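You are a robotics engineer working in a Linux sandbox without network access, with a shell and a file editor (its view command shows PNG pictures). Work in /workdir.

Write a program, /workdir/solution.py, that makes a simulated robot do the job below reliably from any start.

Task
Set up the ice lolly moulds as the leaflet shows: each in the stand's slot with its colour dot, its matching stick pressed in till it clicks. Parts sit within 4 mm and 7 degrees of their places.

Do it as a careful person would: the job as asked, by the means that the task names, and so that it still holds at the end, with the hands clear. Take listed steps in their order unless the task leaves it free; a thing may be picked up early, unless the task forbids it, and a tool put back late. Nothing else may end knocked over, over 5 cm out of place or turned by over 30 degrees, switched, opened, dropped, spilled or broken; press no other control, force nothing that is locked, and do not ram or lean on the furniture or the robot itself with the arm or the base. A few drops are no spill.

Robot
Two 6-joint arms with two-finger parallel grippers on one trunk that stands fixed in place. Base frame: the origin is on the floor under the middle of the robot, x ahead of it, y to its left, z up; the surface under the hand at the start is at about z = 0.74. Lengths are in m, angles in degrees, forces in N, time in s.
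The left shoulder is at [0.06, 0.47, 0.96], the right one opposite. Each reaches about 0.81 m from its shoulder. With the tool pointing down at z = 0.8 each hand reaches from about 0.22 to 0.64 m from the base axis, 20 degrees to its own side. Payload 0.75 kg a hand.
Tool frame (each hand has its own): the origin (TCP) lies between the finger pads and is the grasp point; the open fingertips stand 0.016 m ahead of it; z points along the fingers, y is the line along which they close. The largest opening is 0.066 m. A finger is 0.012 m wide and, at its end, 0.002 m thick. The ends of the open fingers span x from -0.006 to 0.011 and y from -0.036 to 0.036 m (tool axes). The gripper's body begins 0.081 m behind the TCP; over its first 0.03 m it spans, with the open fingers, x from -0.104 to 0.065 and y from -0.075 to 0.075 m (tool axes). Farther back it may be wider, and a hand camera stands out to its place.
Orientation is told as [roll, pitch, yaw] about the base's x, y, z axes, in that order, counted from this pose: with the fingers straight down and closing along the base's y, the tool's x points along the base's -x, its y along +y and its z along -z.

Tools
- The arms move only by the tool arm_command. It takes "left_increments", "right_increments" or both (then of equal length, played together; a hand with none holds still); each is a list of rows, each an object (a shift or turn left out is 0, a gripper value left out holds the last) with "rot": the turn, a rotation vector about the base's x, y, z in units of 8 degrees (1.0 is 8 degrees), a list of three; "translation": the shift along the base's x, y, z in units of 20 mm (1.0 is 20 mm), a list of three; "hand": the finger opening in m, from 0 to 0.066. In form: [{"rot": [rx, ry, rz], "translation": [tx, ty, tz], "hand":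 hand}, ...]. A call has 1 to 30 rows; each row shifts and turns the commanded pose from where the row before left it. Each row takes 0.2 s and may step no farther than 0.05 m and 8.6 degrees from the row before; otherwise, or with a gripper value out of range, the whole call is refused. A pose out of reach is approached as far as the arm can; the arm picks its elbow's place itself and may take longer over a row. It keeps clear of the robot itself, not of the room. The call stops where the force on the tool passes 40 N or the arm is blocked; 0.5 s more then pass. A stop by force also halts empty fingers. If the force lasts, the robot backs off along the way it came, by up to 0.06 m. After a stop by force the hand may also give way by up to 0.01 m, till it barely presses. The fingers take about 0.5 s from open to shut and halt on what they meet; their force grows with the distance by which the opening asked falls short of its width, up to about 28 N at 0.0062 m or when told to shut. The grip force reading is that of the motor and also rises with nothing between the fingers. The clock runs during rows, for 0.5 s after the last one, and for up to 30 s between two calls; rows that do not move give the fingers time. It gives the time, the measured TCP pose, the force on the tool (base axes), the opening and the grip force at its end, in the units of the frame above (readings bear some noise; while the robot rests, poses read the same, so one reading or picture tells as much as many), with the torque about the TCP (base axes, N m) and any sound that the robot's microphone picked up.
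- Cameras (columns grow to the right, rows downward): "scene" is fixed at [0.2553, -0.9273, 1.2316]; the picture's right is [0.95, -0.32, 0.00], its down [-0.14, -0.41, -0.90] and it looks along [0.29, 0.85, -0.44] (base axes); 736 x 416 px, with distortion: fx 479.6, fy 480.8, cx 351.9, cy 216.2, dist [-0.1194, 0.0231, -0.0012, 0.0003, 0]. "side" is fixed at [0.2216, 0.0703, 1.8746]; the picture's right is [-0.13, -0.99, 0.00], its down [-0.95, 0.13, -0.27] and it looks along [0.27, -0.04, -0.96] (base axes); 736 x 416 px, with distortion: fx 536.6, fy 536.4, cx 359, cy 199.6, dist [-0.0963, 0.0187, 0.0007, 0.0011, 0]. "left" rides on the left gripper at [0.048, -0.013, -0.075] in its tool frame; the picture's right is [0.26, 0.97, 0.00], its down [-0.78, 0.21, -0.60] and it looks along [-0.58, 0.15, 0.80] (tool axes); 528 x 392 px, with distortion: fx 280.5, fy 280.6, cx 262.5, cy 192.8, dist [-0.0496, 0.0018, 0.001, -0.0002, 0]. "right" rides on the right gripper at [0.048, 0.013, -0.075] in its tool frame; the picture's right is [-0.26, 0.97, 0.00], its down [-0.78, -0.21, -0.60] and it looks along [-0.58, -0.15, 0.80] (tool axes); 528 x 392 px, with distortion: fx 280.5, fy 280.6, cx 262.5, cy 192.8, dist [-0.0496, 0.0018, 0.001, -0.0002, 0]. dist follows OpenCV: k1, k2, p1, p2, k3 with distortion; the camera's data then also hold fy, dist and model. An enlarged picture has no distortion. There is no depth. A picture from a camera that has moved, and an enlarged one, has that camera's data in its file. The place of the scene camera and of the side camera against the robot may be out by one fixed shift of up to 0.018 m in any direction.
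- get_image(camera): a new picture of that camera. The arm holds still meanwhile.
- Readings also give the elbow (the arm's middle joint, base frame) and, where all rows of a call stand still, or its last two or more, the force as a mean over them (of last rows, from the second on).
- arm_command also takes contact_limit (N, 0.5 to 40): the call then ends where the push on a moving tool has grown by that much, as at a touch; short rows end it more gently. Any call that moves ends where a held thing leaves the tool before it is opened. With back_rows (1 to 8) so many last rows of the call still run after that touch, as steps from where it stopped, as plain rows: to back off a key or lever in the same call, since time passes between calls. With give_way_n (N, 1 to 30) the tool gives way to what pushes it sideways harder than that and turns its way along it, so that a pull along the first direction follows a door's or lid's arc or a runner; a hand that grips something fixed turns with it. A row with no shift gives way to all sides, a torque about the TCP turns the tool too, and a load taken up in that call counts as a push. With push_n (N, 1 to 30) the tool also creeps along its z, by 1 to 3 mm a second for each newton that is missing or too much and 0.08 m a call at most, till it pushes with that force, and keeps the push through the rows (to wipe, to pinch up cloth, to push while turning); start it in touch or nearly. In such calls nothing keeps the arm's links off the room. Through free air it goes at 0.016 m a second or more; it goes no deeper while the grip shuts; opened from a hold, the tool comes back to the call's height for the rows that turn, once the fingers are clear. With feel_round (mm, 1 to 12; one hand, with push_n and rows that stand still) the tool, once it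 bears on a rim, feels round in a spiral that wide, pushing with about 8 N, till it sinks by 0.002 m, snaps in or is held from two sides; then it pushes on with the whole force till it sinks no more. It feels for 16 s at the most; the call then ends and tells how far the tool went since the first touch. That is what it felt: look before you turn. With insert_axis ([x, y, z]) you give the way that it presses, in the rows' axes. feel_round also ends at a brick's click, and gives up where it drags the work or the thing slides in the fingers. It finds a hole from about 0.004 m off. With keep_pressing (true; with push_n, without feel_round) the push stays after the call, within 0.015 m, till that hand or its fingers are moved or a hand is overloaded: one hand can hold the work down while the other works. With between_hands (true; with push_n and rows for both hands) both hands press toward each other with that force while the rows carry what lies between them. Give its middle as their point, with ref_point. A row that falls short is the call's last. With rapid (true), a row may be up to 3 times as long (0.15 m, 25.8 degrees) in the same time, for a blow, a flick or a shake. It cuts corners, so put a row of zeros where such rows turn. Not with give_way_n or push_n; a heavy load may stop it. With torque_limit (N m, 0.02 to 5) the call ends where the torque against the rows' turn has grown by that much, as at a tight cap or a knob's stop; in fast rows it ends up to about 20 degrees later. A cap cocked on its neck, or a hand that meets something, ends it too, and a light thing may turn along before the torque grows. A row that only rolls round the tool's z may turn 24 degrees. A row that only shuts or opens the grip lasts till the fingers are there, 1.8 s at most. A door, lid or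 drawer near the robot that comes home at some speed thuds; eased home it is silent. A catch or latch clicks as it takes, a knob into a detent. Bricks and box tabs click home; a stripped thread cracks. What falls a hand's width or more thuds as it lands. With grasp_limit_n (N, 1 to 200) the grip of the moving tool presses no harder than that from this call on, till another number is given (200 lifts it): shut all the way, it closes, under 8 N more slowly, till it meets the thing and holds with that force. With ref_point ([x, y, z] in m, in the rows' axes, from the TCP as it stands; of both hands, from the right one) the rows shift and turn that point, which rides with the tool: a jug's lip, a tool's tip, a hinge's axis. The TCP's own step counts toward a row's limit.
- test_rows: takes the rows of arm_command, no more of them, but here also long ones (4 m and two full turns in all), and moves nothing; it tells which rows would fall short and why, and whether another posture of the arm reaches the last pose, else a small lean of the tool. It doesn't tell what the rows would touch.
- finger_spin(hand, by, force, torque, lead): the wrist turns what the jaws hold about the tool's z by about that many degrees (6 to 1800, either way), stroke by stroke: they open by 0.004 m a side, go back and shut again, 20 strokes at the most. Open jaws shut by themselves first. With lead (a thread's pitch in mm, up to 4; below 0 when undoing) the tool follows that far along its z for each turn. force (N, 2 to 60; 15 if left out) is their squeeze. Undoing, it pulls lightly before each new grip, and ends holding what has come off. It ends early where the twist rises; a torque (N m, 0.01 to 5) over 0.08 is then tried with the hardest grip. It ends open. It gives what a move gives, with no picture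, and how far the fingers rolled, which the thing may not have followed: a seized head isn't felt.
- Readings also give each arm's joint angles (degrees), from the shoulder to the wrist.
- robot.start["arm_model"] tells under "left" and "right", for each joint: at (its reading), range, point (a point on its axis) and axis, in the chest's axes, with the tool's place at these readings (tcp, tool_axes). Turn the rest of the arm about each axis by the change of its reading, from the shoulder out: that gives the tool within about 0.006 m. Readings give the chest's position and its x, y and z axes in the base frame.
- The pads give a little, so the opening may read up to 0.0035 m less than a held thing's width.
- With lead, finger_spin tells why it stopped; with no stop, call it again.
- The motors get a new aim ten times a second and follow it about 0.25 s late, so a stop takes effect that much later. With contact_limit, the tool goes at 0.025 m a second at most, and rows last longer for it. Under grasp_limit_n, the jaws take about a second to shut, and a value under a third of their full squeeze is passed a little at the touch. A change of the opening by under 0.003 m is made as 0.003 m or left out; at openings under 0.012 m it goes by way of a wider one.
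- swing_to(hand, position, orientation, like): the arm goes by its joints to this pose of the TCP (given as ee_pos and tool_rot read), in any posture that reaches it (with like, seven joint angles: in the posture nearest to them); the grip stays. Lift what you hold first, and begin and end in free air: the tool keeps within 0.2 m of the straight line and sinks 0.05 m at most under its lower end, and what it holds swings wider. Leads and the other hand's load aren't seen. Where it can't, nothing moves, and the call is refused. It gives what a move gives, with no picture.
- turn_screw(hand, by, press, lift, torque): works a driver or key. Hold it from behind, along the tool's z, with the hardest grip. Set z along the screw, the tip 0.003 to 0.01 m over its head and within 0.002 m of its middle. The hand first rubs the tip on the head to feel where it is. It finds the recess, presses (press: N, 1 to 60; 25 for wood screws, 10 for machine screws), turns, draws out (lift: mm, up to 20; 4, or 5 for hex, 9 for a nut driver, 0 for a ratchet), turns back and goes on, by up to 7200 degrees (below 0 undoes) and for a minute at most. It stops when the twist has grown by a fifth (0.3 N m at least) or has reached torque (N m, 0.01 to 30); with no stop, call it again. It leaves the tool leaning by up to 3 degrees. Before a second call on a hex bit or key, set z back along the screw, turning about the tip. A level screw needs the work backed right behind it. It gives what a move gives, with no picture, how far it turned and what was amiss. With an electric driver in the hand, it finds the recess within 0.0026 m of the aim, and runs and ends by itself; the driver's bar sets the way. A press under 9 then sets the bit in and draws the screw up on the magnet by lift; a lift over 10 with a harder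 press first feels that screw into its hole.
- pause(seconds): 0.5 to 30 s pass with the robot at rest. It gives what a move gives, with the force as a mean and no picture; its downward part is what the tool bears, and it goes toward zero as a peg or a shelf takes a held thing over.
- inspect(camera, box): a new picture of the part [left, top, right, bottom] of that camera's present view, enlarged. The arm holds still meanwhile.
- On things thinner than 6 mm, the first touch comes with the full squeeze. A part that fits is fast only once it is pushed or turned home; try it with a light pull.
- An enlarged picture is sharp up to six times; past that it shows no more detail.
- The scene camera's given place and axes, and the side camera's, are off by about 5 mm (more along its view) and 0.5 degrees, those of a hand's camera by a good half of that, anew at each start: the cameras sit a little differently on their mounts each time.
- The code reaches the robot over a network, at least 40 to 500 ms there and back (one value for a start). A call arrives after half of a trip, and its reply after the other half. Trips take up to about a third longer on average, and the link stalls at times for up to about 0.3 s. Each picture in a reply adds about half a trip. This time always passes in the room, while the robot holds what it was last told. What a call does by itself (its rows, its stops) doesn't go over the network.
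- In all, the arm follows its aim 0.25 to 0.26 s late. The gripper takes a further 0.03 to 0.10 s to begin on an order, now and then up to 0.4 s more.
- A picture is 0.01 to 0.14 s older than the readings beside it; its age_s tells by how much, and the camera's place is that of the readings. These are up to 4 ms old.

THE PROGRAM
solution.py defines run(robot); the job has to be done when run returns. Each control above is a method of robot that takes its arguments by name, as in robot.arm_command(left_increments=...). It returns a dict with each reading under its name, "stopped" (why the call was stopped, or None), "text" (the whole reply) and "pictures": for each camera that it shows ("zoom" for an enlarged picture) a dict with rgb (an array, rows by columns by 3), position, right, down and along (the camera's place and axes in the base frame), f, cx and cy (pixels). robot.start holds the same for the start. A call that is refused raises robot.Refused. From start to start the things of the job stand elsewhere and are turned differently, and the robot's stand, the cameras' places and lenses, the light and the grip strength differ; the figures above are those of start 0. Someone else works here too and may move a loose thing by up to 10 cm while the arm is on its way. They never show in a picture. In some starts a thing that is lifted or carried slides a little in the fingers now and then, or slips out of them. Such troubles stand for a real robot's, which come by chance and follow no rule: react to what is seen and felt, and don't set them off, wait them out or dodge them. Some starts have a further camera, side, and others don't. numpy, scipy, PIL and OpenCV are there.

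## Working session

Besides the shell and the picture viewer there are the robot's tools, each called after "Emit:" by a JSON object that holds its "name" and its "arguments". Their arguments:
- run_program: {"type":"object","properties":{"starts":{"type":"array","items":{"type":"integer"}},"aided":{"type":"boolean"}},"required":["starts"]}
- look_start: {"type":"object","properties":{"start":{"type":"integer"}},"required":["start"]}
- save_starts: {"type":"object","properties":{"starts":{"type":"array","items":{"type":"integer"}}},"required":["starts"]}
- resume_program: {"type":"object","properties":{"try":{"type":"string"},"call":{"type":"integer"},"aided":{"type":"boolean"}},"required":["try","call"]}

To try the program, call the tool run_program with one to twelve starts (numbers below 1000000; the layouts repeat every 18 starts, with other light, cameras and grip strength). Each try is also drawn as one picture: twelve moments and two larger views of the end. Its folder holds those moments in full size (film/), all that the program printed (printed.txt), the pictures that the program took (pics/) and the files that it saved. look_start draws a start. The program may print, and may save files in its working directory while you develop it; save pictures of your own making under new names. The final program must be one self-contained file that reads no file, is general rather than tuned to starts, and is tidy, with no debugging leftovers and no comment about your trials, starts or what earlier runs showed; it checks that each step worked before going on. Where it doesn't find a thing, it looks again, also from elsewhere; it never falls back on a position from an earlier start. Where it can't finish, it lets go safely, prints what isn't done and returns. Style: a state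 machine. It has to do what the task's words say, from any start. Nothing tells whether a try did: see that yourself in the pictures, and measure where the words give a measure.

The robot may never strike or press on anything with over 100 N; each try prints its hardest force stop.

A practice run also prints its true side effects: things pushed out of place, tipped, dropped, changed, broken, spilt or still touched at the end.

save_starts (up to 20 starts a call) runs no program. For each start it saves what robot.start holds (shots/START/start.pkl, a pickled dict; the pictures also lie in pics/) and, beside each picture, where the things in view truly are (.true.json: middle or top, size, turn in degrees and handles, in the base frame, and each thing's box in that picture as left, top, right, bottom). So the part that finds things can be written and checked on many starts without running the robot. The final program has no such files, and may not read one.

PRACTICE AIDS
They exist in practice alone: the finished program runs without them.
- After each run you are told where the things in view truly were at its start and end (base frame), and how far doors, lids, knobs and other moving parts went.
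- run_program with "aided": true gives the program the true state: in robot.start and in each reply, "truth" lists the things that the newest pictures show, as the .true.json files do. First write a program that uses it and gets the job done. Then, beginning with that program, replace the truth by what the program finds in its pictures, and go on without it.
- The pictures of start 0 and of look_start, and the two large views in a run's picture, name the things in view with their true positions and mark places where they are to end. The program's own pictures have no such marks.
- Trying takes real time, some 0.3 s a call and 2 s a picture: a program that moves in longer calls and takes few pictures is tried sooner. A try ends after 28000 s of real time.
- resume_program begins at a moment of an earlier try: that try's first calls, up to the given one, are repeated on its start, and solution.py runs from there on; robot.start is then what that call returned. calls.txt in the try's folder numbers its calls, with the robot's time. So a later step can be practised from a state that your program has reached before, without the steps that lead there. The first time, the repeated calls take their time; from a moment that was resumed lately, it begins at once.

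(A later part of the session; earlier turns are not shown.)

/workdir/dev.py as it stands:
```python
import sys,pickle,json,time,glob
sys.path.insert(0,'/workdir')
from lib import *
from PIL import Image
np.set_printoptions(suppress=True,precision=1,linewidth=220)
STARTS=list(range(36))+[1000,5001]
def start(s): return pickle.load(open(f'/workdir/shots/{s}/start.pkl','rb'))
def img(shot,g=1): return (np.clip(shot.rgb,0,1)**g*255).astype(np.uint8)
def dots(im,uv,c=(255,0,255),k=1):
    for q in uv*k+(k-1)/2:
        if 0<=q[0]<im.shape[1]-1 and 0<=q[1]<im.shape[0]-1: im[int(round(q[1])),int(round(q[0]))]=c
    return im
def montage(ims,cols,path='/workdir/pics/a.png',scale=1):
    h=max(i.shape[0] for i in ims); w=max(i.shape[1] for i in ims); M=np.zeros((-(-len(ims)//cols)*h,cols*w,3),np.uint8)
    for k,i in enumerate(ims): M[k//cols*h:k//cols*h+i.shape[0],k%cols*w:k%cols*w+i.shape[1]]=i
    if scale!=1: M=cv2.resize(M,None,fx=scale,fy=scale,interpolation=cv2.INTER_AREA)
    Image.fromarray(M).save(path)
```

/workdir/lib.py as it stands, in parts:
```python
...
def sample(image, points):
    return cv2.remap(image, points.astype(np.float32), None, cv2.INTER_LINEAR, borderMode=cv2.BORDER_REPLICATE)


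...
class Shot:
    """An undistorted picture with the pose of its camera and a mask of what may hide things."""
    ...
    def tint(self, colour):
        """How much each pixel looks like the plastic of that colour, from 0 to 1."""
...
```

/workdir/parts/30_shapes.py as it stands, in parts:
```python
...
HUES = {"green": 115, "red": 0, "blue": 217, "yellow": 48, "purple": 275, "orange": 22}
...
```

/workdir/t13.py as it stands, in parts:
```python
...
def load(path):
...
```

```bash
cd /workdir; grep -v nopickle runs/021_start0/printed.txt | cut -c1-170 | sed 's/np.float32//g' | head -150
```

```text
[0 0s] survey
   errands [] stand [493, -52, 784] 0 -90 drainer [540, -352, 802] 0 -1
[40 78s] choose
[40 79s] approach green mould left middle c11.3 g0.5 w44 l125 wl38 gap22 [700, 266, 752] 87 1 true [701, 262, 754] 87 180
     recognised #43 ok s0.98 n157 a13342 fits4 [-1.  -0.8  0.9  0.1  0.8 -0. ] [(0.45), (0.87), (0.59)]
[44 100s] grasp green mould left middle c11.3 g0.5 w44 l125 wl37 gap22 [699, 265, 753] 88 4 true [701, 262, 754] 87 180
     still_there #45 ok s0.98 n137 a12896 fits1 [-0.5  0.1  0.2 -0.   0.3  0.1] 
[48 108s] carry left o42.8 l125 F[1.5, -1.0, -4.4] [698, 267, 803] 88 -5 true [705, 263, 802] 86 178
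     seen_in_hand #49 ok s0.87 n143 a21934 fits9 [-2.1 -0.1  1.7 -0.3 -1.3  0.2] 
[49 109s] set_down left o42.8 l124 F[1.5, -1.0, -4.4] [701, 266, 803] 87 3 true [705, 263, 802] 86 178
     seen_in_hand #51 NO s0.55 n107 a22863 fits9  
[54 122s] choose after green mould [370, 208, 755] 87 85 true [374, 209, 754] 87 -90
[54 123s] approach green mould left top c1.1 g0.0 w46 l45 wl42 gap18 [370, 208, 755] 87 85 true [374, 209, 754] 87 -90
     recognised #56 ok s0.97 n138 a13275 fits4 [ 0.4 -0.3 -2.5  1.6  0.6 -0.1] [(0.5), (0.89), (0.48)]
[57 129s] grasp green mould left top c1.1 g0.0 w46 l45 wl41 gap17 [371, 208, 753] 86 95 true [374, 209, 754] 87 -90
     still_there #58 ok s0.97 n141 a13533 fits1 [ 0.   0.4  1.  -1.6  0.1  0.1] 
     ! 62 None stopped in row 8 (left hand): the held thing left the tool; the commanded pose is now the measured one
green mould, grasp: stopped in row 8 (left hand): the held thing left the tool; the commanded pose is now the measured one
[62 137s] recover left o21.8 l45 F[-0.5, -0.5, -0.8] [367, 209, 802] 87 110 true [371, 228, 754] 87 -91
[63 138s] choose after green mould None true [371, 228, 754] 87 -91
[63 138s] search
     study green mould [367. 241. 765.] True [368, 228, 751] 88 102 true [371, 228, 754] 87 -91 # 71
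[71 154s] choose after green mould [368, 228, 751] 88 102 true [371, 228, 754] 87 -91
[71 155s] approach green mould left top c1.3 g0.0 w46 l55 wl33 gap15 [368, 228, 751] 88 102 true [371, 228, 754] 87 -91
     recognised #73 ok s0.97 n179 a14842 fits4 [-0.8 -0.1  1.9 -0.4 -0.4  0.4] [(0.49), (0.89), (0.52)]
[74 163s] grasp green mould left top c1.3 g0.0 w46 l55 wl33 gap15 [367, 228, 753] 88 94 true [371, 228, 754] 87 -91
     still_there #75 ok s0.97 n140 a13876 fits1 [ 0.3 -0.3  0.8 -1.1 -0.   0.2] 
[79 170s] carry left o45.1 l55 F[-0.1, 0.5, -6.2] [368, 228, 804] 89 92 true [371, 227, 804] 88 -96
     seen_in_hand #80 ok s0.97 n149 a26215 fits1 [-0.1  0.1  0.3  0.2 -1.1 -0.1] 
[80 171s] aim left o45.1 l54 F[-0.1, 0.5, -6.2] [368, 227, 804] 88 86 true [371, 227, 804] 88 -96
     stand_seen #83 NO s0.00 n49 a0 fits1  
     seen_in_hand #83 ok s0.98 n142 a26339 fits1 [ 0.1 -0.1 -0.2  0.  -0.2 -0.1] 
     stand_seen #90 ok s0.00 n208 a0 fits1 [ 0.  -0.1  0.   0.1  0.3  0.1] 
green mould, aim: its place is not where it was
[90 197s] recover left o45.1 l54 F[7.0, -2.2, 1.1] [317, 406, 1020] 34 -20 true [320, 407, 1019] 33 160
[91 199s] carry left o45.1 l54 F[3.6, -1.2, 0.1] [315, 407, 1019] 34 -20 true [320, 407, 1019] 33 160
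     seen_in_hand #92 ok s0.98 n146 a26515 fits1 [ 0.3  0.1 -0.4 -0.1  0.3 -0.1] 
[92 200s] aim left o45.1 l54 F[3.6, -1.2, 0.1] [315, 407, 1019] 34 -20 true [320, 407, 1019] 33 160
     stand_seen #95 NO s0.00 n44 a0 fits1  
     seen_in_hand #95 ok s0.98 n142 a26325 fits1 [-0.4 -0.1  0.3  0.  -0.5  0.1] 
     stand_seen #102 ok s0.00 n199 a0 fits1 [-0.  -0.1  0.1  0.1  0.3  0.1] 
green mould, aim: its place is not where it was
[102 227s] recover left o45.1 l53 F[5.7, -1.6, 1.9] [316, 405, 1018] 33 -20 true [319, 406, 1017] 33 159
[103 229s] carry left o45.1 l53 F[4.6, -0.4, -0.2] [314, 406, 1017] 34 -20 true [319, 406, 1017] 33 160
     seen_in_hand #104 ok s0.98 n149 a26542 fits1 [ 0.3  0.1 -0.4 -0.   0.3 -0.1] 
[104 230s] aim left o45.1 l54 F[4.6, -0.4, -0.2] [314, 406, 1017] 34 -20 true [319, 406, 1017] 33 160
     stand_seen #107 NO s0.00 n43 a0 fits1  
     seen_in_hand #107 ok s0.98 n142 a26315 fits1 [-0.3 -0.1  0.4  0.  -0.3  0. ] 
     stand_seen #114 ok s0.00 n203 a0 fits1 [ 0.  -0.1  0.1  0.1  0.4  0.1] 
green mould, aim: its place is not where it was
[114 257s] recover left o45.1 l53 F[5.6, -1.6, 1.4] [315, 406, 1018] 34 -20 true [318, 407, 1017] 33 159
[115 259s] carry left o45.1 l53 F[3.5, 0.2, 0.0] [313, 407, 1018] 34 -20 true [318, 407, 1017] 33 159
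     seen_in_hand #116 ok s0.98 n146 a26507 fits1 [ 0.4  0.1 -0.3 -0.   0.5 -0.1] 
[116 260s] aim left o45.1 l54 F[3.5, 0.2, 0.0] [313, 407, 1018] 34 -20 true [318, 407, 1017] 33 159
     stand_seen #119 NO s0.00 n46 a0 fits1  
     seen_in_hand #119 ok s0.98 n138 a26330 fits1 [-0.3 -0.1  0.3  0.  -0.5  0.1] 
     stand_seen #126 ok s0.00 n205 a0 fits1 [ 0.2 -0.  -0.2  0.1  0.3  0.1] 
green mould, aim: its place is not where it was
[126 286s] recover left o45.1 l53 F[5.9, -2.6, -0.1] [315, 405, 1019] 34 -20 true [319, 406, 1018] 34 159
[127 288s] carry left o45.1 l53 F[3.6, -0.4, -0.5] [314, 406, 1019] 34 -20 true [318, 406, 1018] 34 159
     seen_in_hand #128 ok s0.98 n147 a26552 fits1 [ 0.3  0.1 -0.4 -0.   0.3 -0.1] 
[128 289s] aim left o45.1 l54 F[3.6, -0.4, -0.5] [313, 406, 1019] 34 -20 true [318, 406, 1018] 34 159
     stand_seen #131 NO s0.00 n42 a0 fits1  
     seen_in_hand #131 ok s0.98 n141 a26337 fits1 [-0.3 -0.1  0.4  0.  -0.3  0.1] 
     stand_seen #138 ok s0.00 n202 a0 fits1 [ 0.1 -0.1 -0.1  0.1  0.3  0.1] 
green mould, aim: its place is not where it was
[138 316s] recover left o45.1 l53 F[4.9, -2.2, 0.6] [316, 408, 1018] 33 -20 true [319, 408, 1018] 33 159
[139 318s] carry left o45.1 l53 F[2.1, -0.5, -0.2] [314, 409, 1018] 34 -20 true [319, 408, 1018] 33 159
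     seen_in_hand #140 ok s0.98 n147 a26536 fits1 [ 0.3  0.1 -0.4 -0.   0.4 -0.1] 
[140 319s] aim left o45.1 l54 F[2.1, -0.5, -0.2] [314, 409, 1018] 34 -20 true [319, 408, 1018] 33 159
     stand_seen #143 NO s0.00 n44 a0 fits1  
     seen_in_hand #143 ok s0.98 n138 a26323 fits1 [-0.3 -0.1  0.3  0.  -0.4  0.1] 
     stand_seen #150 ok s0.00 n205 a0 fits1 [ 0.2 -0.  -0.2  0.1  0.3  0.1] 
green mould, aim: its place is not where it was
[150 347s] recover left o45.1 l53 F[7.0, -2.7, 1.6] [315, 407, 1019] 33 -20 true [318, 408, 1018] 33 159
[151 349s] carry left o45.1 l53 F[3.5, -1.1, 0.2] [313, 408, 1018] 34 -20 true [317, 408, 1018] 33 159
     seen_in_hand #152 ok s0.98 n147 a26538 fits1 [ 0.4  0.  -0.4 -0.   0.4 -0.1] 
[152 350s] set_down left o45.1 l54 F[3.5, -1.1, 0.2] [313, 408, 1019] 34 -20 true [317, 408, 1018] 33 159
     seen_in_hand #155 ok s0.99 n123 a26400 fits1 [-0.4 -0.1  0.3 -0.1 -0.6  0. ] 
[158 363s] choose after green mould [320, -71, 778] 1 -120 true [322, -70, 777] 0 60
[158 364s] approach red mould left top c0.3 g0.0 w31 l20 wl20 gap30 [460, 359, 781] 1 90 true [463, 357, 785] 0 -90
     recognised #160 ok s0.96 n145 a8678 fits6 [-0.2 -0.4  3.5 -0.6  0.7  0.4] [(0.51), (0.78), (0.32)]
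[161 371s] grasp red mould left top c0.3 g0.0 w31 l20 wl19 gap30 [460, 358, 785] 1 90 true [463, 357, 785] 0 -90
     still_there #162 ok s0.96 n150 a8776 fits1 [-0.2  0.2  0.2  0.2 -0.   0.1] 
[166 378s] carry left o28.8 l20 F[0.0, -0.8, -5.3] [462, 358, 845] 1 90 true [465, 356, 845] 1 -91
     seen_in_hand #167 ok s0.96 n150 a16599 fits1 [ 0.2  0.  -0.6  0.6 -0.6  0.2] 
[167 379s] aim left o28.8 l19 F[0.0, -0.8, -5.3] [461, 357, 845] 1 90 true [465, 356, 845] 1 -91
     stand_seen #169 ok s0.00 n96 a0 fits1 [-1.4 -0.2  0.1 -0.2  0.2 -0.1] 
     seen_in_hand #169 ok s0.96 n135 a16789 fits1 [ 0.1 -0.  -0.1  0.3 -0.1  0.5] 
[170 386s] insert left o28.8 l19 F[-9.7, 12.0, -0.6] [493, 28, 829] 1 90 true [495, 26, 829] 1 -90
     seen_in_hand #171 ok s0.96 n161 a16631 fits1 [-0.3  0.1  0.2 -0.4  0.6 -0.3] 
[176 395s] release left o28.8 l20 F[-3.1, 4.1, 5.3] [492, 27, 785] 1 89 true [495, 27, 785] 0 -91
[179 400s] verify
     stand_seen #181 ok s0.00 n151 a0 fits1 [-0.2  0.2 -0.  -0.3  0.1 -0. ] 
     seen_in_slot #181 ok s0.92 n74 a4405 fits5 [-2.3 -0.6  1.7 -0.8  0.3  2.3] 
[181 401s] choose after red mould [490, 26, 785] 1 -88 true [495, 27, 784] 0 -91
[181 403s] approach blue mould left top c1.1 g0.0 w46 l30 wl30 gap30 [288, 106, 774] 0 -7 true [290, 108, 777] 0 174
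     recognised #183 ok s0.94 n130 a7408 fits4 [-3.2  1.6  3.3  0.6  2.5  0.7] [(0.17), (0.81), (0.18)]
[184 407s] grasp blue mould left top c1.1 g0.0 w46 l30 wl33 gap30 [285, 108, 777] 3 -6 true [290, 108, 777] 0 174
     still_there #185 ok s0.92 n98 a6879 fits1 [-0.8 -0.  -0.1  0.2  0.7 -0.1] 
[190 416s] carry left o44.8 l30 F[-0.1, 0.1, -5.0] [286, 109, 836] 4 -6 true [291, 109, 836] 0 173
     seen_in_hand #191 ok s0.95 n131 a14400 fits1 [-3.2  0.6 -3.2 -1.2 -6.1  0.4] 
[191 417s] aim left o44.8 l36 F[-0.1, 0.1, -5.0] [290, 109, 837] 3 -7 true [291, 109, 836] 0 173
     stand_seen #193 ok s0.00 n80 a0 fits1 [-0.1 -0.7  0.2  0.3 -0.4  0. ] 
     seen_in_hand #193 ok s0.94 n129 a13422 fits1 [-0.7 -0.4 -0.6  0.7 -1.5  0.4] 
[194 426s] insert left o44.8 l38 F[-9.0, 8.9, 0.9] [490, -25, 831] 0 89 true [493, -28, 831] 4 -91
     seen_in_hand #195 ok s0.95 n119 a13756 fits1 [ 0.  -0.1 -0.4  0.1 -0.3 -0. ] 
blue mould, insert: it does not go in
[199 433s] recover left o44.8 l38 F[-3.1, 3.2, 9.9] [493, -29, 820] 1 90 true [495, -31, 821] 2 -91
[202 439s] carry left o44.8 l38 F[1.0, -1.0, -4.1] [495, -30, 880] 1 89 true [497, -32, 881] 2 -91
     seen_in_hand #203 ok s0.94 n130 a13824 fits1 [-0.4  0.1 -1.4 -0.3 -2.9 -0.3] 
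[203 440s] aim left o44.8 l41 F[1.0, -1.0, -4.1] [495, -30, 882] 2 89 true [497, -32, 881] 2 -91
     stand_seen #205 ok s0.00 n114 a0 fits1 [-0.3  0.1 -0.1 -0.1 -0.2  0.1] 
     seen_in_hand #205 ok s0.95 n128 a13770 fits1 [-0.1 -0.1 -0.3  0.2 -0.4  0.1] 
[206 445s] insert left o44.8 l41 F[10.9, -9.6, -2.8] [492, -26, 826] 0 90 true [494, -30, 826] 4 -91
     seen_in_hand #207 ok s0.95 n105 a14006 fits1 [ 0.2 -0.2 -0.   0.3  0.4 -0. ] 
blue mould, insert: it does not go in
[210 451s] recover left o44.8 l41 F[-2.2, 2.1, 10.5] [493, -31, 821] 2 90 true [495, -33, 821] 2 -91
[213 457s] carry left o44.8 l41 F[2.8, -2.7, -4.3] [496, -30, 880] 2 89 true [498, -32, 880] 2 -91
     seen_in_hand #214 ok s0.94 n130 a14250 fits1 [-0.2  0.3 -0.7 -0.2 -2.2 -0.4] 
[214 458s] aim left o44.8 l43 F[2.8, -2.7, -4.3] [495, -30, 880] 1 90 true [498, -32, 880] 2 -91
     stand_seen #216 ok s0.00 n119 a0 fits1 [ 0.3 -0.  -0.2  0.1  0.   0. ] 
     seen_in_hand #216 ok s0.94 n125 a14017 fits1 [ 0.   0.1 -0.  -0.2 -0.  -0.1] 
[217 463s] insert left o44.8 l43 F[11.7, -10.0, -3.3] [491, -25, 827] 0 90 true [493, -27, 826] 2 -91
     seen_in_hand #218 ok s0.95 n92 a13865 fits1 [ 0.1 -0.1 -0.2  0.2 -0.2  0.2] 
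blue mould, insert: it does not go in
[222 470s] recover left o44.8 l43 F[-4.3, 4.7, 12.0] [494, -31, 821] 2 90 true [496, -31, 821] 1 -90
[225 477s] carry left o44.8 l43 F[-0.4, -0.1, -4.6] [497, -30, 880] 2 90 true [499, -31, 880] 1 -90
     seen_in_hand #226 ok s0.93 n134 a14581 fits1 [ 0.6  0.8  0.9 -0.9  0.3 -0.8] 
[226 478s] aim left o44.8 l43 F[-0.4, -0.1, -4.6] [496, -31, 880] 2 90 true [499, -31, 880] 1 -90
     stand_seen #228 ok s0.00 n112 a0 fits1 [ 0.   0.1 -0.2 -0.1 -0.  -0. ] 
     seen_in_hand #228 ok s0.91 n133 a14932 fits1 [-0.7 -0.5 -1.6  0.7 -2.4  0.4] 
[229 483s] insert left o44.8 l45 F[10.9, -9.1, -3.6] [492, -25, 827] 0 90 true [494, -26, 827] 2 -91
     seen_in_hand #230 ok s0.94 n132 a14724 fits1 [ 1.   0.   1.6 -0.   3.  -0. ] 
[234 492s] release left o44.8 l43 F[-3.8, 3.7, 2.3] [492, -27, 785] 0 89 true [495, -27, 785] 1 -91
[237 496s] verify
     stand_seen #239 ok s0.00 n190 a0 fits1 [ 0.4  0.1  0.4  0.  -0.   0. ] 
     seen_in_slot #239 ok s0.91 n67 a3812 fits5 [ 0.1  0.   0.7 -0.4 -0.2  1.4] 
[239 498s] choose after blue mould [492, -26, 785] 1 -89 true [494, -26, 784] 0 -90
[239 499s] approach yellow mould left top c8.2 g0.0 w46 l0 wl1 gap30 [546, 423, 776] 1 9 true [549, 421, 777] 0 -172
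     recognised #241 ok s0.98 n137 a9031 fits4 [-1.8 -0.5  2.5  0.7  0.6  0.3] [(0.41), (0.76), (0.33)]
[242 506s] grasp yellow mould left top c8.2 g0.0 w46 l0 wl0 gap30 [544, 423, 778] 0 9 true [549, 421, 777] 0 -172
     still_there #243 ok s0.98 n131 a8284 fits1 [-0.2  0.   0.2  0.3  0.   0.1] 
[247 513s] carry left o44.2 l0 F[0.3, -1.5, -4.9] [545, 423, 837] 0 9 true [550, 421, 843] 0 -172
     seen_in_hand #248 ok s0.98 n131 a19771 fits1 [-0.1  0.  -6.9 -0.5 -0.5 -0.1] 
[248 514s] set_down left o44.2 l1 F[0.3, -1.5, -4.9] [545, 423, 845] 1 9 true [550, 421, 843] 0 -172
     seen_in_hand #250 ok s0.58 n68 a20094 fits9 [-25.2  -0.   -8.8  -1.6 -47.9  -0.4] 
yellow mould, set_down: it has turned in the fingers
[250 521s] recover left o44.2 l48 F[0.3, -1.2, 1.4] [320, 46, 813] 47 -90 true [323, 71, 804] 1 89
[251 523s] carry left o44.2 l48 F[0.6, 0.1, 2.7] [320, 46, 813] 48 -90 true [323, 72, 803] 1 89
```

View /workdir/runs/021_start0/film.png

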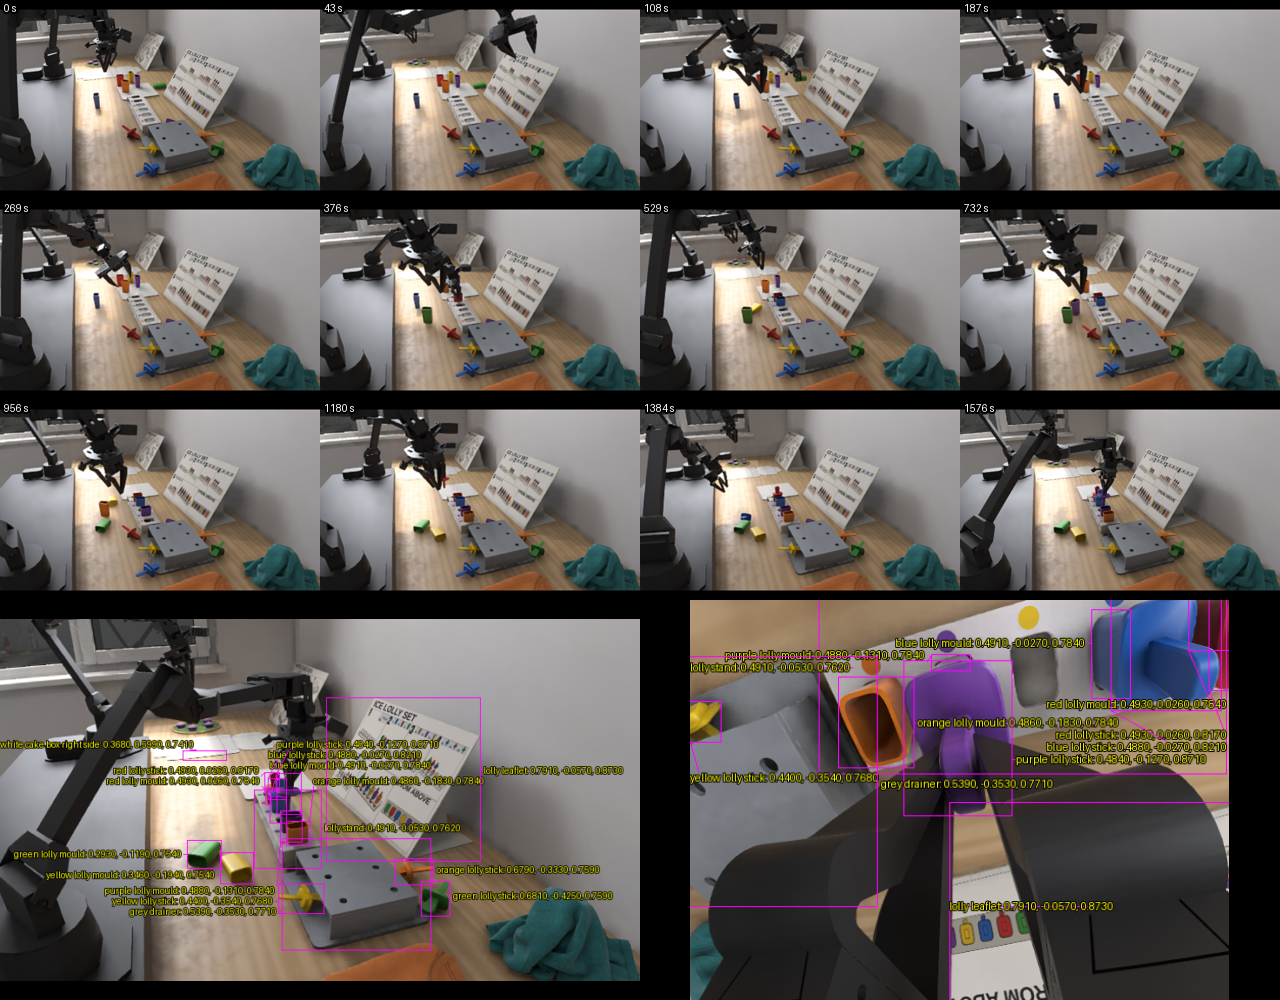

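```bash
cd /workdir; grep -v nopickle runs/021_start0/printed.txt | cut -c1-150 | sed 's/np.float32//g' | sed -n '151,330p' | grep -v "still_there\|recover \|approach"
```

```text
     seen_in_hand #252 ok s0.74 n51 a14516 fits9 [-10.6   0.3   8.4  -1.2   0.3  -0.9] 
[252 524s] set_down left o44.2 l48 F[0.6, 0.1, 2.7] [320, 36, 804] 47 -90 true [323, 72, 803] 1 89
     seen_in_hand #254 ok s0.91 n50 a12387 fits1 [ 1.9 -0.1 -2.8  0.2  3.   0.1] 
[257 537s] choose after yellow mould [320, 71, 778] 0 60 true [366, 26, 754] 87 41
     recognised #260 NO s-0.00 n0 a10403 fits1  []
[260 545s] recover
[261 546s] choose after yellow mould None true [366, 26, 754] 87 41
[261 546s] search
     study yellow mould [320.  71. 765.] False None true [366, 26, 754] 87 41 # 268
     study yellow mould [370.  20. 756.] True [363, 26, 754] 88 13 true [366, 26, 754] 87 41 # 306
[306 625s] choose after yellow mould [363, 26, 754] 88 13 true [366, 26, 754] 87 41
     recognised #308 ok s0.83 n110 a13811 fits1 [ 0.8  0.3 -0.3  0.1  1.3  0.6] []
[309 632s] grasp yellow mould left top c9.5 g0.0 w46 l85 wl4 gap19 [364, 26, 754] 89 43 true [366, 26, 754] 87 41
[315 641s] carry left o45.1 l85 F[0.1, -0.4, -4.7] [365, 25, 804] 89 71 true [367, 25, 803] 87 46
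     seen_in_hand #316 ok s0.94 n113 a32542 fits1 [ 0.1  0.8 -0.2  0.6 -0.8  1. ] 
[316 641s] set_down left o45.1 l84 F[0.1, -0.4, -4.7] [364, 25, 804] 88 34 true [367, 25, 803] 87 45
     seen_in_hand #318 ok s0.95 n128 a32864 fits1 [ 0.2 -0.1 -0.6 -0.6  0.3 -0.1] 
[321 650s] choose after yellow mould [371, 138, 754] 87 -91 true [374, 139, 754] 87 -90
     recognised #324 NO s0.73 n101 a9275 fits1  []
[324 657s] recover
[325 658s] choose after yellow mould None true [374, 139, 754] 87 -90
[325 658s] search
     study yellow mould [371. 138. 765.] True [371, 138, 753] 87 -86 true [374, 139, 754] 87 -90 # 333
[333 676s] choose after yellow mould [371, 138, 753] 87 -86 true [374, 139, 754] 87 -90
     recognised #335 NO s0.83 n87 a8582 fits1  []
[335 683s] recover
[336 684s] choose after purple mould None true [565, 305, 785] 0 1
[336 684s] search
     study purple mould [565. 306. 765.] True [562, 307, 784] 0 4 true [565, 305, 785] 0 1 # 343
[343 698s] choose after purple mould [562, 307, 784] 0 4 true [565, 305, 785] 0 1
     recognised #345 ok s0.81 n82 a8553 fits1 [-0.7  0.3  0.2  0.1 -0.3 -2.4] []
[346 708s] grasp purple mould left top c8.0 g0.0 w46 l0 wl1 gap30 [561, 307, 785] 1 1 true [565, 305, 785] 0 1
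[352 716s] carry left o44.8 l0 F[1.2, -0.8, -4.0] [562, 307, 843] 1 1 true [565, 305, 844] 0 1
     seen_in_hand #353 ok s0.91 n104 a17763 fits1 [ 0.9 -0.2 -1.4  0.3  0.4  0.1] 
[353 717s] set_down left o44.8 l0 F[1.2, -0.8, -4.0] [561, 307, 845] 0 1 true [565, 305, 845] 0 1
     seen_in_hand #355 ok s0.94 n110 a17281 fits1 [-0.1  0.5  0.1 -0.8  0.1 -0.4] 
[358 729s] choose after purple mould [370, 0, 778] 0 -45 true [372, 0, 777] 0 -45
     recognised #361 NO s0.86 n101 a6960 fits1  []
[361 736s] recover
[362 737s] choose after purple mould None true [372, 0, 777] 0 -45
[362 737s] search
     study purple mould [370.  -0. 765.] True [372, -1, 776] 1 136 true [372, 0, 777] 0 -45 # 368
[368 755s] choose after purple mould [372, -1, 776] 1 136 true [372, 0, 777] 0 -45
     recognised #370 ok s0.86 n101 a7074 fits1 [-0.2  0.3  1.2  1.2 -0.4 -0.2] []
[371 765s] grasp purple mould right top c0.0 g0.0 w31 l0 wl1 gap30 [372, 0, 778] 1 135 true [372, 0, 777] 0 -45
[377 773s] carry right o29.1 l0 F[0.4, 0.2, -4.6] [371, 1, 834] 1 135 true [372, 1, 834] 1 -45
     seen_in_hand #378 ok s0.76 n55 a15286 fits9 [-27.2  -1.7  -3.7  50.1 -42.8 -79.4] 
[378 773s] set_down right o29.1 l60 F[0.4, 0.2, -4.6] [391, 18, 838] 61 -133 true [372, 1, 834] 1 -45
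     seen_in_hand #380 ok s0.81 n37 a12197 fits9 [ 27.3   1.4   2.8 -49.6  44.2  80. ] 
purple mould, set_down: it has turned in the fingers
[381 782s] carry right o29.1 l1 F[1.3, 0.3, 2.3] [307, -124, 825] 62 -151 true [308, -123, 826] 62 -152
     seen_in_hand #382 ok s0.93 n106 a13385 fits1 [ 0.   0.   0.  -0.1  0.   0. ] 
[382 782s] aim right o29.1 l2 F[1.3, 0.3, 2.3] [308, -125, 825] 62 -151 true [308, -123, 825] 62 -152
     stand_seen #384 ok s0.00 n73 a0 fits1 [ 1.6  0.5 -0.2  0.2  0.1  0.1] 
     seen_in_hand #384 ok s0.78 n60 a12754 fits9 [ 1.   0.5 -0.6 -0.5  1.3  0.7] 
[385 790s] insert right o29.1 l3 F[2.4, 2.6, 3.4] [488, -131, 826] 1 -91 true [489, -132, 825] 1 -91
     seen_in_hand #386 ok s0.84 n69 a14814 fits9 [-0.6 -0.1  0.3  0.  -1.3 -0.4] 
[391 801s] release right o29.1 l2 F[-0.4, -1.0, 9.6] [490, -129, 785] 1 -91 true [490, -130, 785] 2 -91
[394 804s] verify
     stand_seen #396 ok s0.00 n108 a0 fits1 [-1.9 -0.1  0.5  0.2  0.2 -0.6] 
     seen_in_slot #396 ok s0.89 n66 a4462 fits5 [-0.9  1.3  1.   2.   1.9 -2. ] 
[396 806s] choose after purple mould [489, -129, 785] 3 -93 true [490, -130, 784] 0 -92
     recognised #399 NO s0.87 n99 a7925 fits1  []
[399 812s] recover
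[400 813s] choose after orange mould None true [474, 241, 785] 0 -135
[400 813s] search
     study orange mould [471. 242. 765.] True [471, 242, 785] 0 45 true [474, 241, 785] 0 -135 # 406
[406 825s] choose after orange mould [471, 242, 785] 0 45 true [474, 241, 785] 0 -135
     recognised #408 ok s0.85 n96 a7245 fits1 [ 0.2 -0.4 -0.2 -0.2 -0.1 -0.1] []
[409 834s] grasp orange mould left top c8.1 g0.0 w31 l0 wl0 gap30 [471, 242, 785] 0 45 true [474, 241, 785] 0 -135
[415 842s] carry left o28.6 l0 F[0.6, 0.0, -4.3] [471, 241, 843] 0 46 true [474, 240, 844] 1 -135
     seen_in_hand #416 ok s0.91 n101 a14212 fits1 [ 0.2  0.6 -0.5 -1.1  0.9  0.3] 
[416 842s] set_down left o28.6 l1 F[0.6, 0.0, -4.3] [471, 241, 844] 1 45 true [474, 240, 844] 1 -135
     seen_in_hand #418 ok s0.87 n96 a14801 fits9 [ 0.9 -0.3 -0.7  0.3  0.3 -0. ] 
[421 852s] choose after orange mould [371, -1, 778] 0 45 true [374, -1, 777] 0 -135
     recognised #424 ok s0.97 n129 a8679 fits4 [ 2.5 -0.5 -0.9 -0.7  0.4  0.5] [(0.52), (0.77), (0.38)]
[425 860s] grasp orange mould right top c0.1 g0.0 w46 l0 wl1 gap30 [373, -2, 778] 1 46 true [374, -1, 777] 0 -135
[431 867s] carry right o44.5 l1 F[2.4, 2.2, -3.3] [370, 0, 835] 1 45 true [371, 1, 835] 0 -135
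     seen_in_hand #432 ok s0.96 n117 a20304 fits1 [-0.7 -0.3 -0.7 -0.6 -0.4 -0.6] 
[432 868s] aim right o44.5 l1 F[2.4, 2.2, -3.3] [371, 0, 836] 0 46 true [371, 1, 835] 0 -135
     stand_seen #434 ok s0.00 n55 a0 fits1 [-0.1 -0.1 -0.4 -0.1 -0.4  0.1] 
     seen_in_hand #434 ok s0.89 n75 a22884 fits1 [ 2.1  1.4 -6.5 -0.1 -1.4 -0.2] 
[435 875s] insert right o44.2 l2 F[10.9, 6.9, -2.2] [485, -181, 826] 1 89 true [486, -180, 823] 3 -92
     seen_in_hand #436 ok s0.80 n16 a22949 fits9 [ -1.    0.6 -12.6  -1.4 163.6   0.5] 
orange mould, insert: it has turned in the fingers
[437 877s] carry right o44.2 l161 F[8.6, 5.8, -1.6] [484, -179, 839] 164 -93 true [486, -180, 824] 3 -92
     seen_in_hand #438 ok s0.87 n15 a20571 fits9 [ 0.3  0.5 -0.1 -1.1  0.5  0.8] 
[438 878s] put_back right o44.2 l162 F[8.6, 5.8, -1.6] [484, -181, 839] 165 -95 true [486, -180, 824] 3 -92
[442 887s] choose after orange mould None true [318, -2, 777] 0 -122
[442 887s] search
     study orange mould [319.   5. 765.] True [317, -3, 777] 0 58 true [318, -2, 777] 0 -122 # 448
[448 899s] choose after orange mould [317, -3, 777] 0 58 true [318, -2, 777] 0 -122
     recognised #451 NO s0.59 n62 a8600 fits1  []
[451 908s] recover
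[452 909s] choose after yellow mould None true [374, 139, 754] 87 -90
[452 909s] search
     study yellow mould [371. 138. 765.] True [371, 138, 754] 87 -105 true [374, 139, 754] 87 -90 # 459
[459 925s] choose after yellow mould [371, 138, 754] 87 -105 true [374, 139, 754] 87 -90
     recognised #462 NO s0.62 n67 a6863 fits1  []
[462 933s] recover
[463 934s] choose after yellow mould None true [374, 139, 754] 87 -90
[463 934s] search
     study yellow mould [371. 138. 765.] True [371, 139, 754] 88 -105 true [374, 139, 754] 87 -90 # 470
[470 950s] choose after yellow mould [371, 139, 754] 88 -105 true [374, 139, 754] 87 -90
     recognised #473 NO s0.66 n65 a7060 fits1  []
[473 959s] recover
[474 960s] choose after yellow mould None true [374, 139, 754] 87 -90
[474 960s] search
     study yellow mould [371. 139. 765.] True [371, 138, 754] 87 -107 true [374, 139, 754] 87 -90 # 481
[481 976s] choose after yellow mould [371, 138, 754] 87 -107 true [374, 139, 754] 87 -90
     recognised #484 ok s0.97 n137 a8854 fits4 [ 0.  -0.5  0.9 -0.5 -0.2 -0.4] [(0.49), (0.76), (0.31)]
[485 986s] grasp orange mould right top c0.1 g0.0 w46 l0 wl0 gap16 [317, -4, 778] 0 58 true [318, -2, 777] 0 -122
[491 994s] carry right o44.8 l0 F[0.2, 0.2, -3.6] [315, -2, 835] 1 58 true [317, -1, 835] 0 -122
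     seen_in_hand #492 ok s0.96 n130 a19370 fits1 [-0.9 -0.3 -0.9 -0.7 -0.2 -0. ] 
[492 994s] aim right o44.8 l1 F[0.2, 0.2, -3.6] [316, -2, 836] 1 58 true [317, -1, 835] 0 -122
     stand_seen #494 ok s0.00 n54 a0 fits1 [ 0.2  0.1 -0.1 -0.   0.   0. ] 
     seen_in_hand #494 ok s0.88 n70 a20026 fits9 [ 1.7  1.5 -2.4 -0.5 -1.9 -1.2] 
[495 1002s] insert right o44.8 l3 F[10.3, 7.6, -0.9] [486, -182, 826] 0 89 true [487, -181, 824] 2 -92
     seen_in_hand #496 NO s0.78 n15 a20136 fits9  
orange mould, insert: it has turned in the fingers
[499 1007s] carry right o44.8 l3 F[0.5, 0.2, -3.7] [483, -179, 882] 1 89 true [483, -178, 879] 3 -93
     seen_in_hand #500 ok s0.84 n46 a19005 fits9 [-1.8 -0.6 -0.7  1.4 -5.2  1.4] 
[500 1008s] aim right o44.8 l8 F[0.5, 0.2, -3.7] [483, -178, 883] 5 88 true [483, -178, 880] 3 -93
     stand_seen #502 ok s0.00 n68 a0 fits1 [ 0.1 -0.6  0.3 -0.   0.1 -0.1] 
     seen_in_hand #502 ok s0.85 n55 a20073 fits9 [ 2.1  0.8  0.3 -1.5  5.3 -1.5] 
[503 1014s] insert right o44.2 l3 F[7.5, 4.7, -3.2] [486, -182, 827] 0 89 true [487, -181, 828] 3 -93
     seen_in_hand #504 ok s0.81 n20 a21255 fits9 [-0.8 -0.1 -3.5 -0.2 -0.9  0.3] 
[509 1024s] release right o44.2 l4 F[-5.9, -4.5, 10.6] [486, -183, 787] 0 89 true [486, -183, 785] 3 -92
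[512 1028s] verify
     stand_seen #514 ok s0.00 n166 a0 fits1 [-1.1  0.1 -0.1  0.1  0.3 -0.5] 
     seen_in_slot #514 ok s0.96 n102 a6404 fits5 [ 0.7  2.1 -0.   3.9 -0.9 -0.3] 
[514 1030s] choose after orange mould [488, -180, 784] 4 -92 true [486, -183, 784] 0 -92
     recognised #516 ok s0.72 n101 a9308 fits1 [ 2.2  0.5  0.1  0.6 -0.9  0.4] []
[517 1036s] grasp yellow mould right top c1.8 g0.0 w46 l45 wl43 gap14 [373, 139, 754] 88 -87 true [374, 139, 754] 87 -90
[523 1044s] carry right o45.4 l46 F[5.0, 8.6, -6.2] [370, 137, 796] 87 -89 true [372, 138, 797] 86 -89
     seen_in_hand #524 ok s0.93 n130 a15155 fits1 [-0.8 -0.6  0.7 -0.2  2.4  0.4] 
[524 1045s] aim right o45.4 l43 F[5.0, 8.6, -6.2] [371, 137, 796] 85 -94 true [372, 138, 797] 86 -89
     stand_seen #527 ok s0.00 n130 a0 fits1 [ 0.5  0.2  0.1 -0.2 -0.3  0. ] 
     seen_in_hand #527 ok s0.92 n57 a16393 fits1 [-1.2 -0.2 -3.2  1.7 -4.8  0.1] 
[528 1058s] insert right o45.4 l48 F[-0.1, 0.4, 2.1] [486, -76, 827] 1 88 true [488, -75, 826] 3 87
     seen_in_hand #529 ok s0.93 n48 a16286 fits1 [-0.2 -0.1 -0.7  0.6 -1.1 -0. ] 
yellow mould, insert: it does not go in
[536 1072s] carry right o45.4 l49 F[-0.2, 0.2, -4.0] [489, -70, 877] 4 88 true [489, -70, 877] 3 87
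     seen_in_hand #537 ok s0.87 n71 a17378 fits9 [ 0.4 -0.4 -0.9  0.2 -1.6  0.8] 
[537 1073s] set_down right o45.4 l51 F[-0.2, 0.2, -4.0] [489, -71, 878] 2 88 true [489, -70, 877] 3 87
     seen_in_hand #539 ok s0.94 n87 a17241 fits1 [ 0.9  0.1 -0.4 -0.8  1.7 -0.2] 
```

```bash
cd /workdir; cat > pv.py <<'E'
from dev import *
log=pickle.load(open(glob.glob(f'runs/{sys.argv[1]}*/log.pkl')[0],'rb'))
ims=[]
for k in map(int,sys.argv[2:]):
    im=np.ascontiguousarray(list(log[k][2]['pictures'].values())[0]['rgb']).copy(); cv2.putText(im,str(k),(5,20),0,.7,(255,255,0),2); ims.append(im)
montage(ims,3,scale=.8)
E
python pv.py 021 49 51 83 195 250 779
```

```text
(no output)
```

View /workdir/pics/a.png

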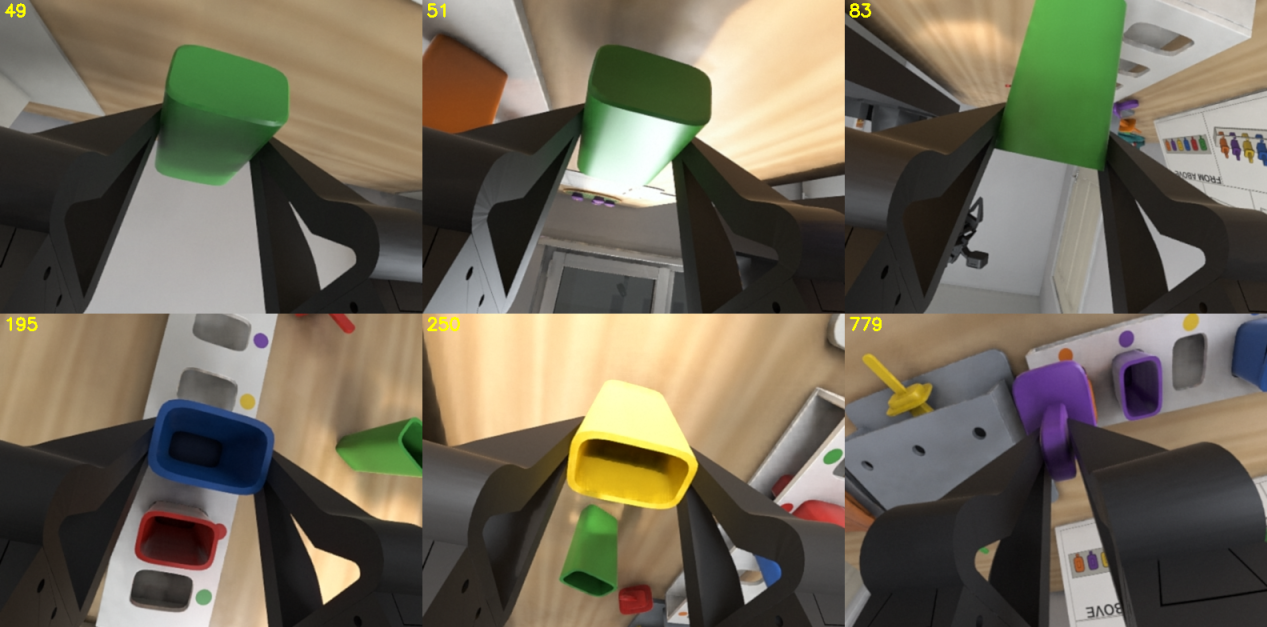

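```bash
cd /workdir; cat > pm.py <<'E'
from dev import *
log=pickle.load(open(glob.glob(f'runs/{sys.argv[1]}*/log.pkl')[0],'rb'))
ims=[]
for a in sys.argv[2:]:
    k,c=a.split(':'); k=int(k); c=[h for h in HUES if h.startswith(c)][0]
    sh=Shot(list(log[k][2]['pictures'].values())[0]); t=sh.tint(c)
    im=sh.raw.copy(); cs=cv2.findContours((t>.5).astype(np.uint8),cv2.RETR_LIST,cv2.CHAIN_APPROX_NONE)[0]; cv2.drawContours(im,cs,-1,(255,0,255) if c!='purple' else (0,255,0),1)
    im=np.ascontiguousarray(im[0:260,100:420]); cv2.putText(im,str(k),(5,20),0,.6,(0,255,255),2); ims.append(im)
montage(ims,4)
E
python pm.py 021 324:y 462:y 516:y 250:y 361:p 345:p 378:p 384:p 399:o 451:o 436:o 496:o
```

```text
(no output)
```

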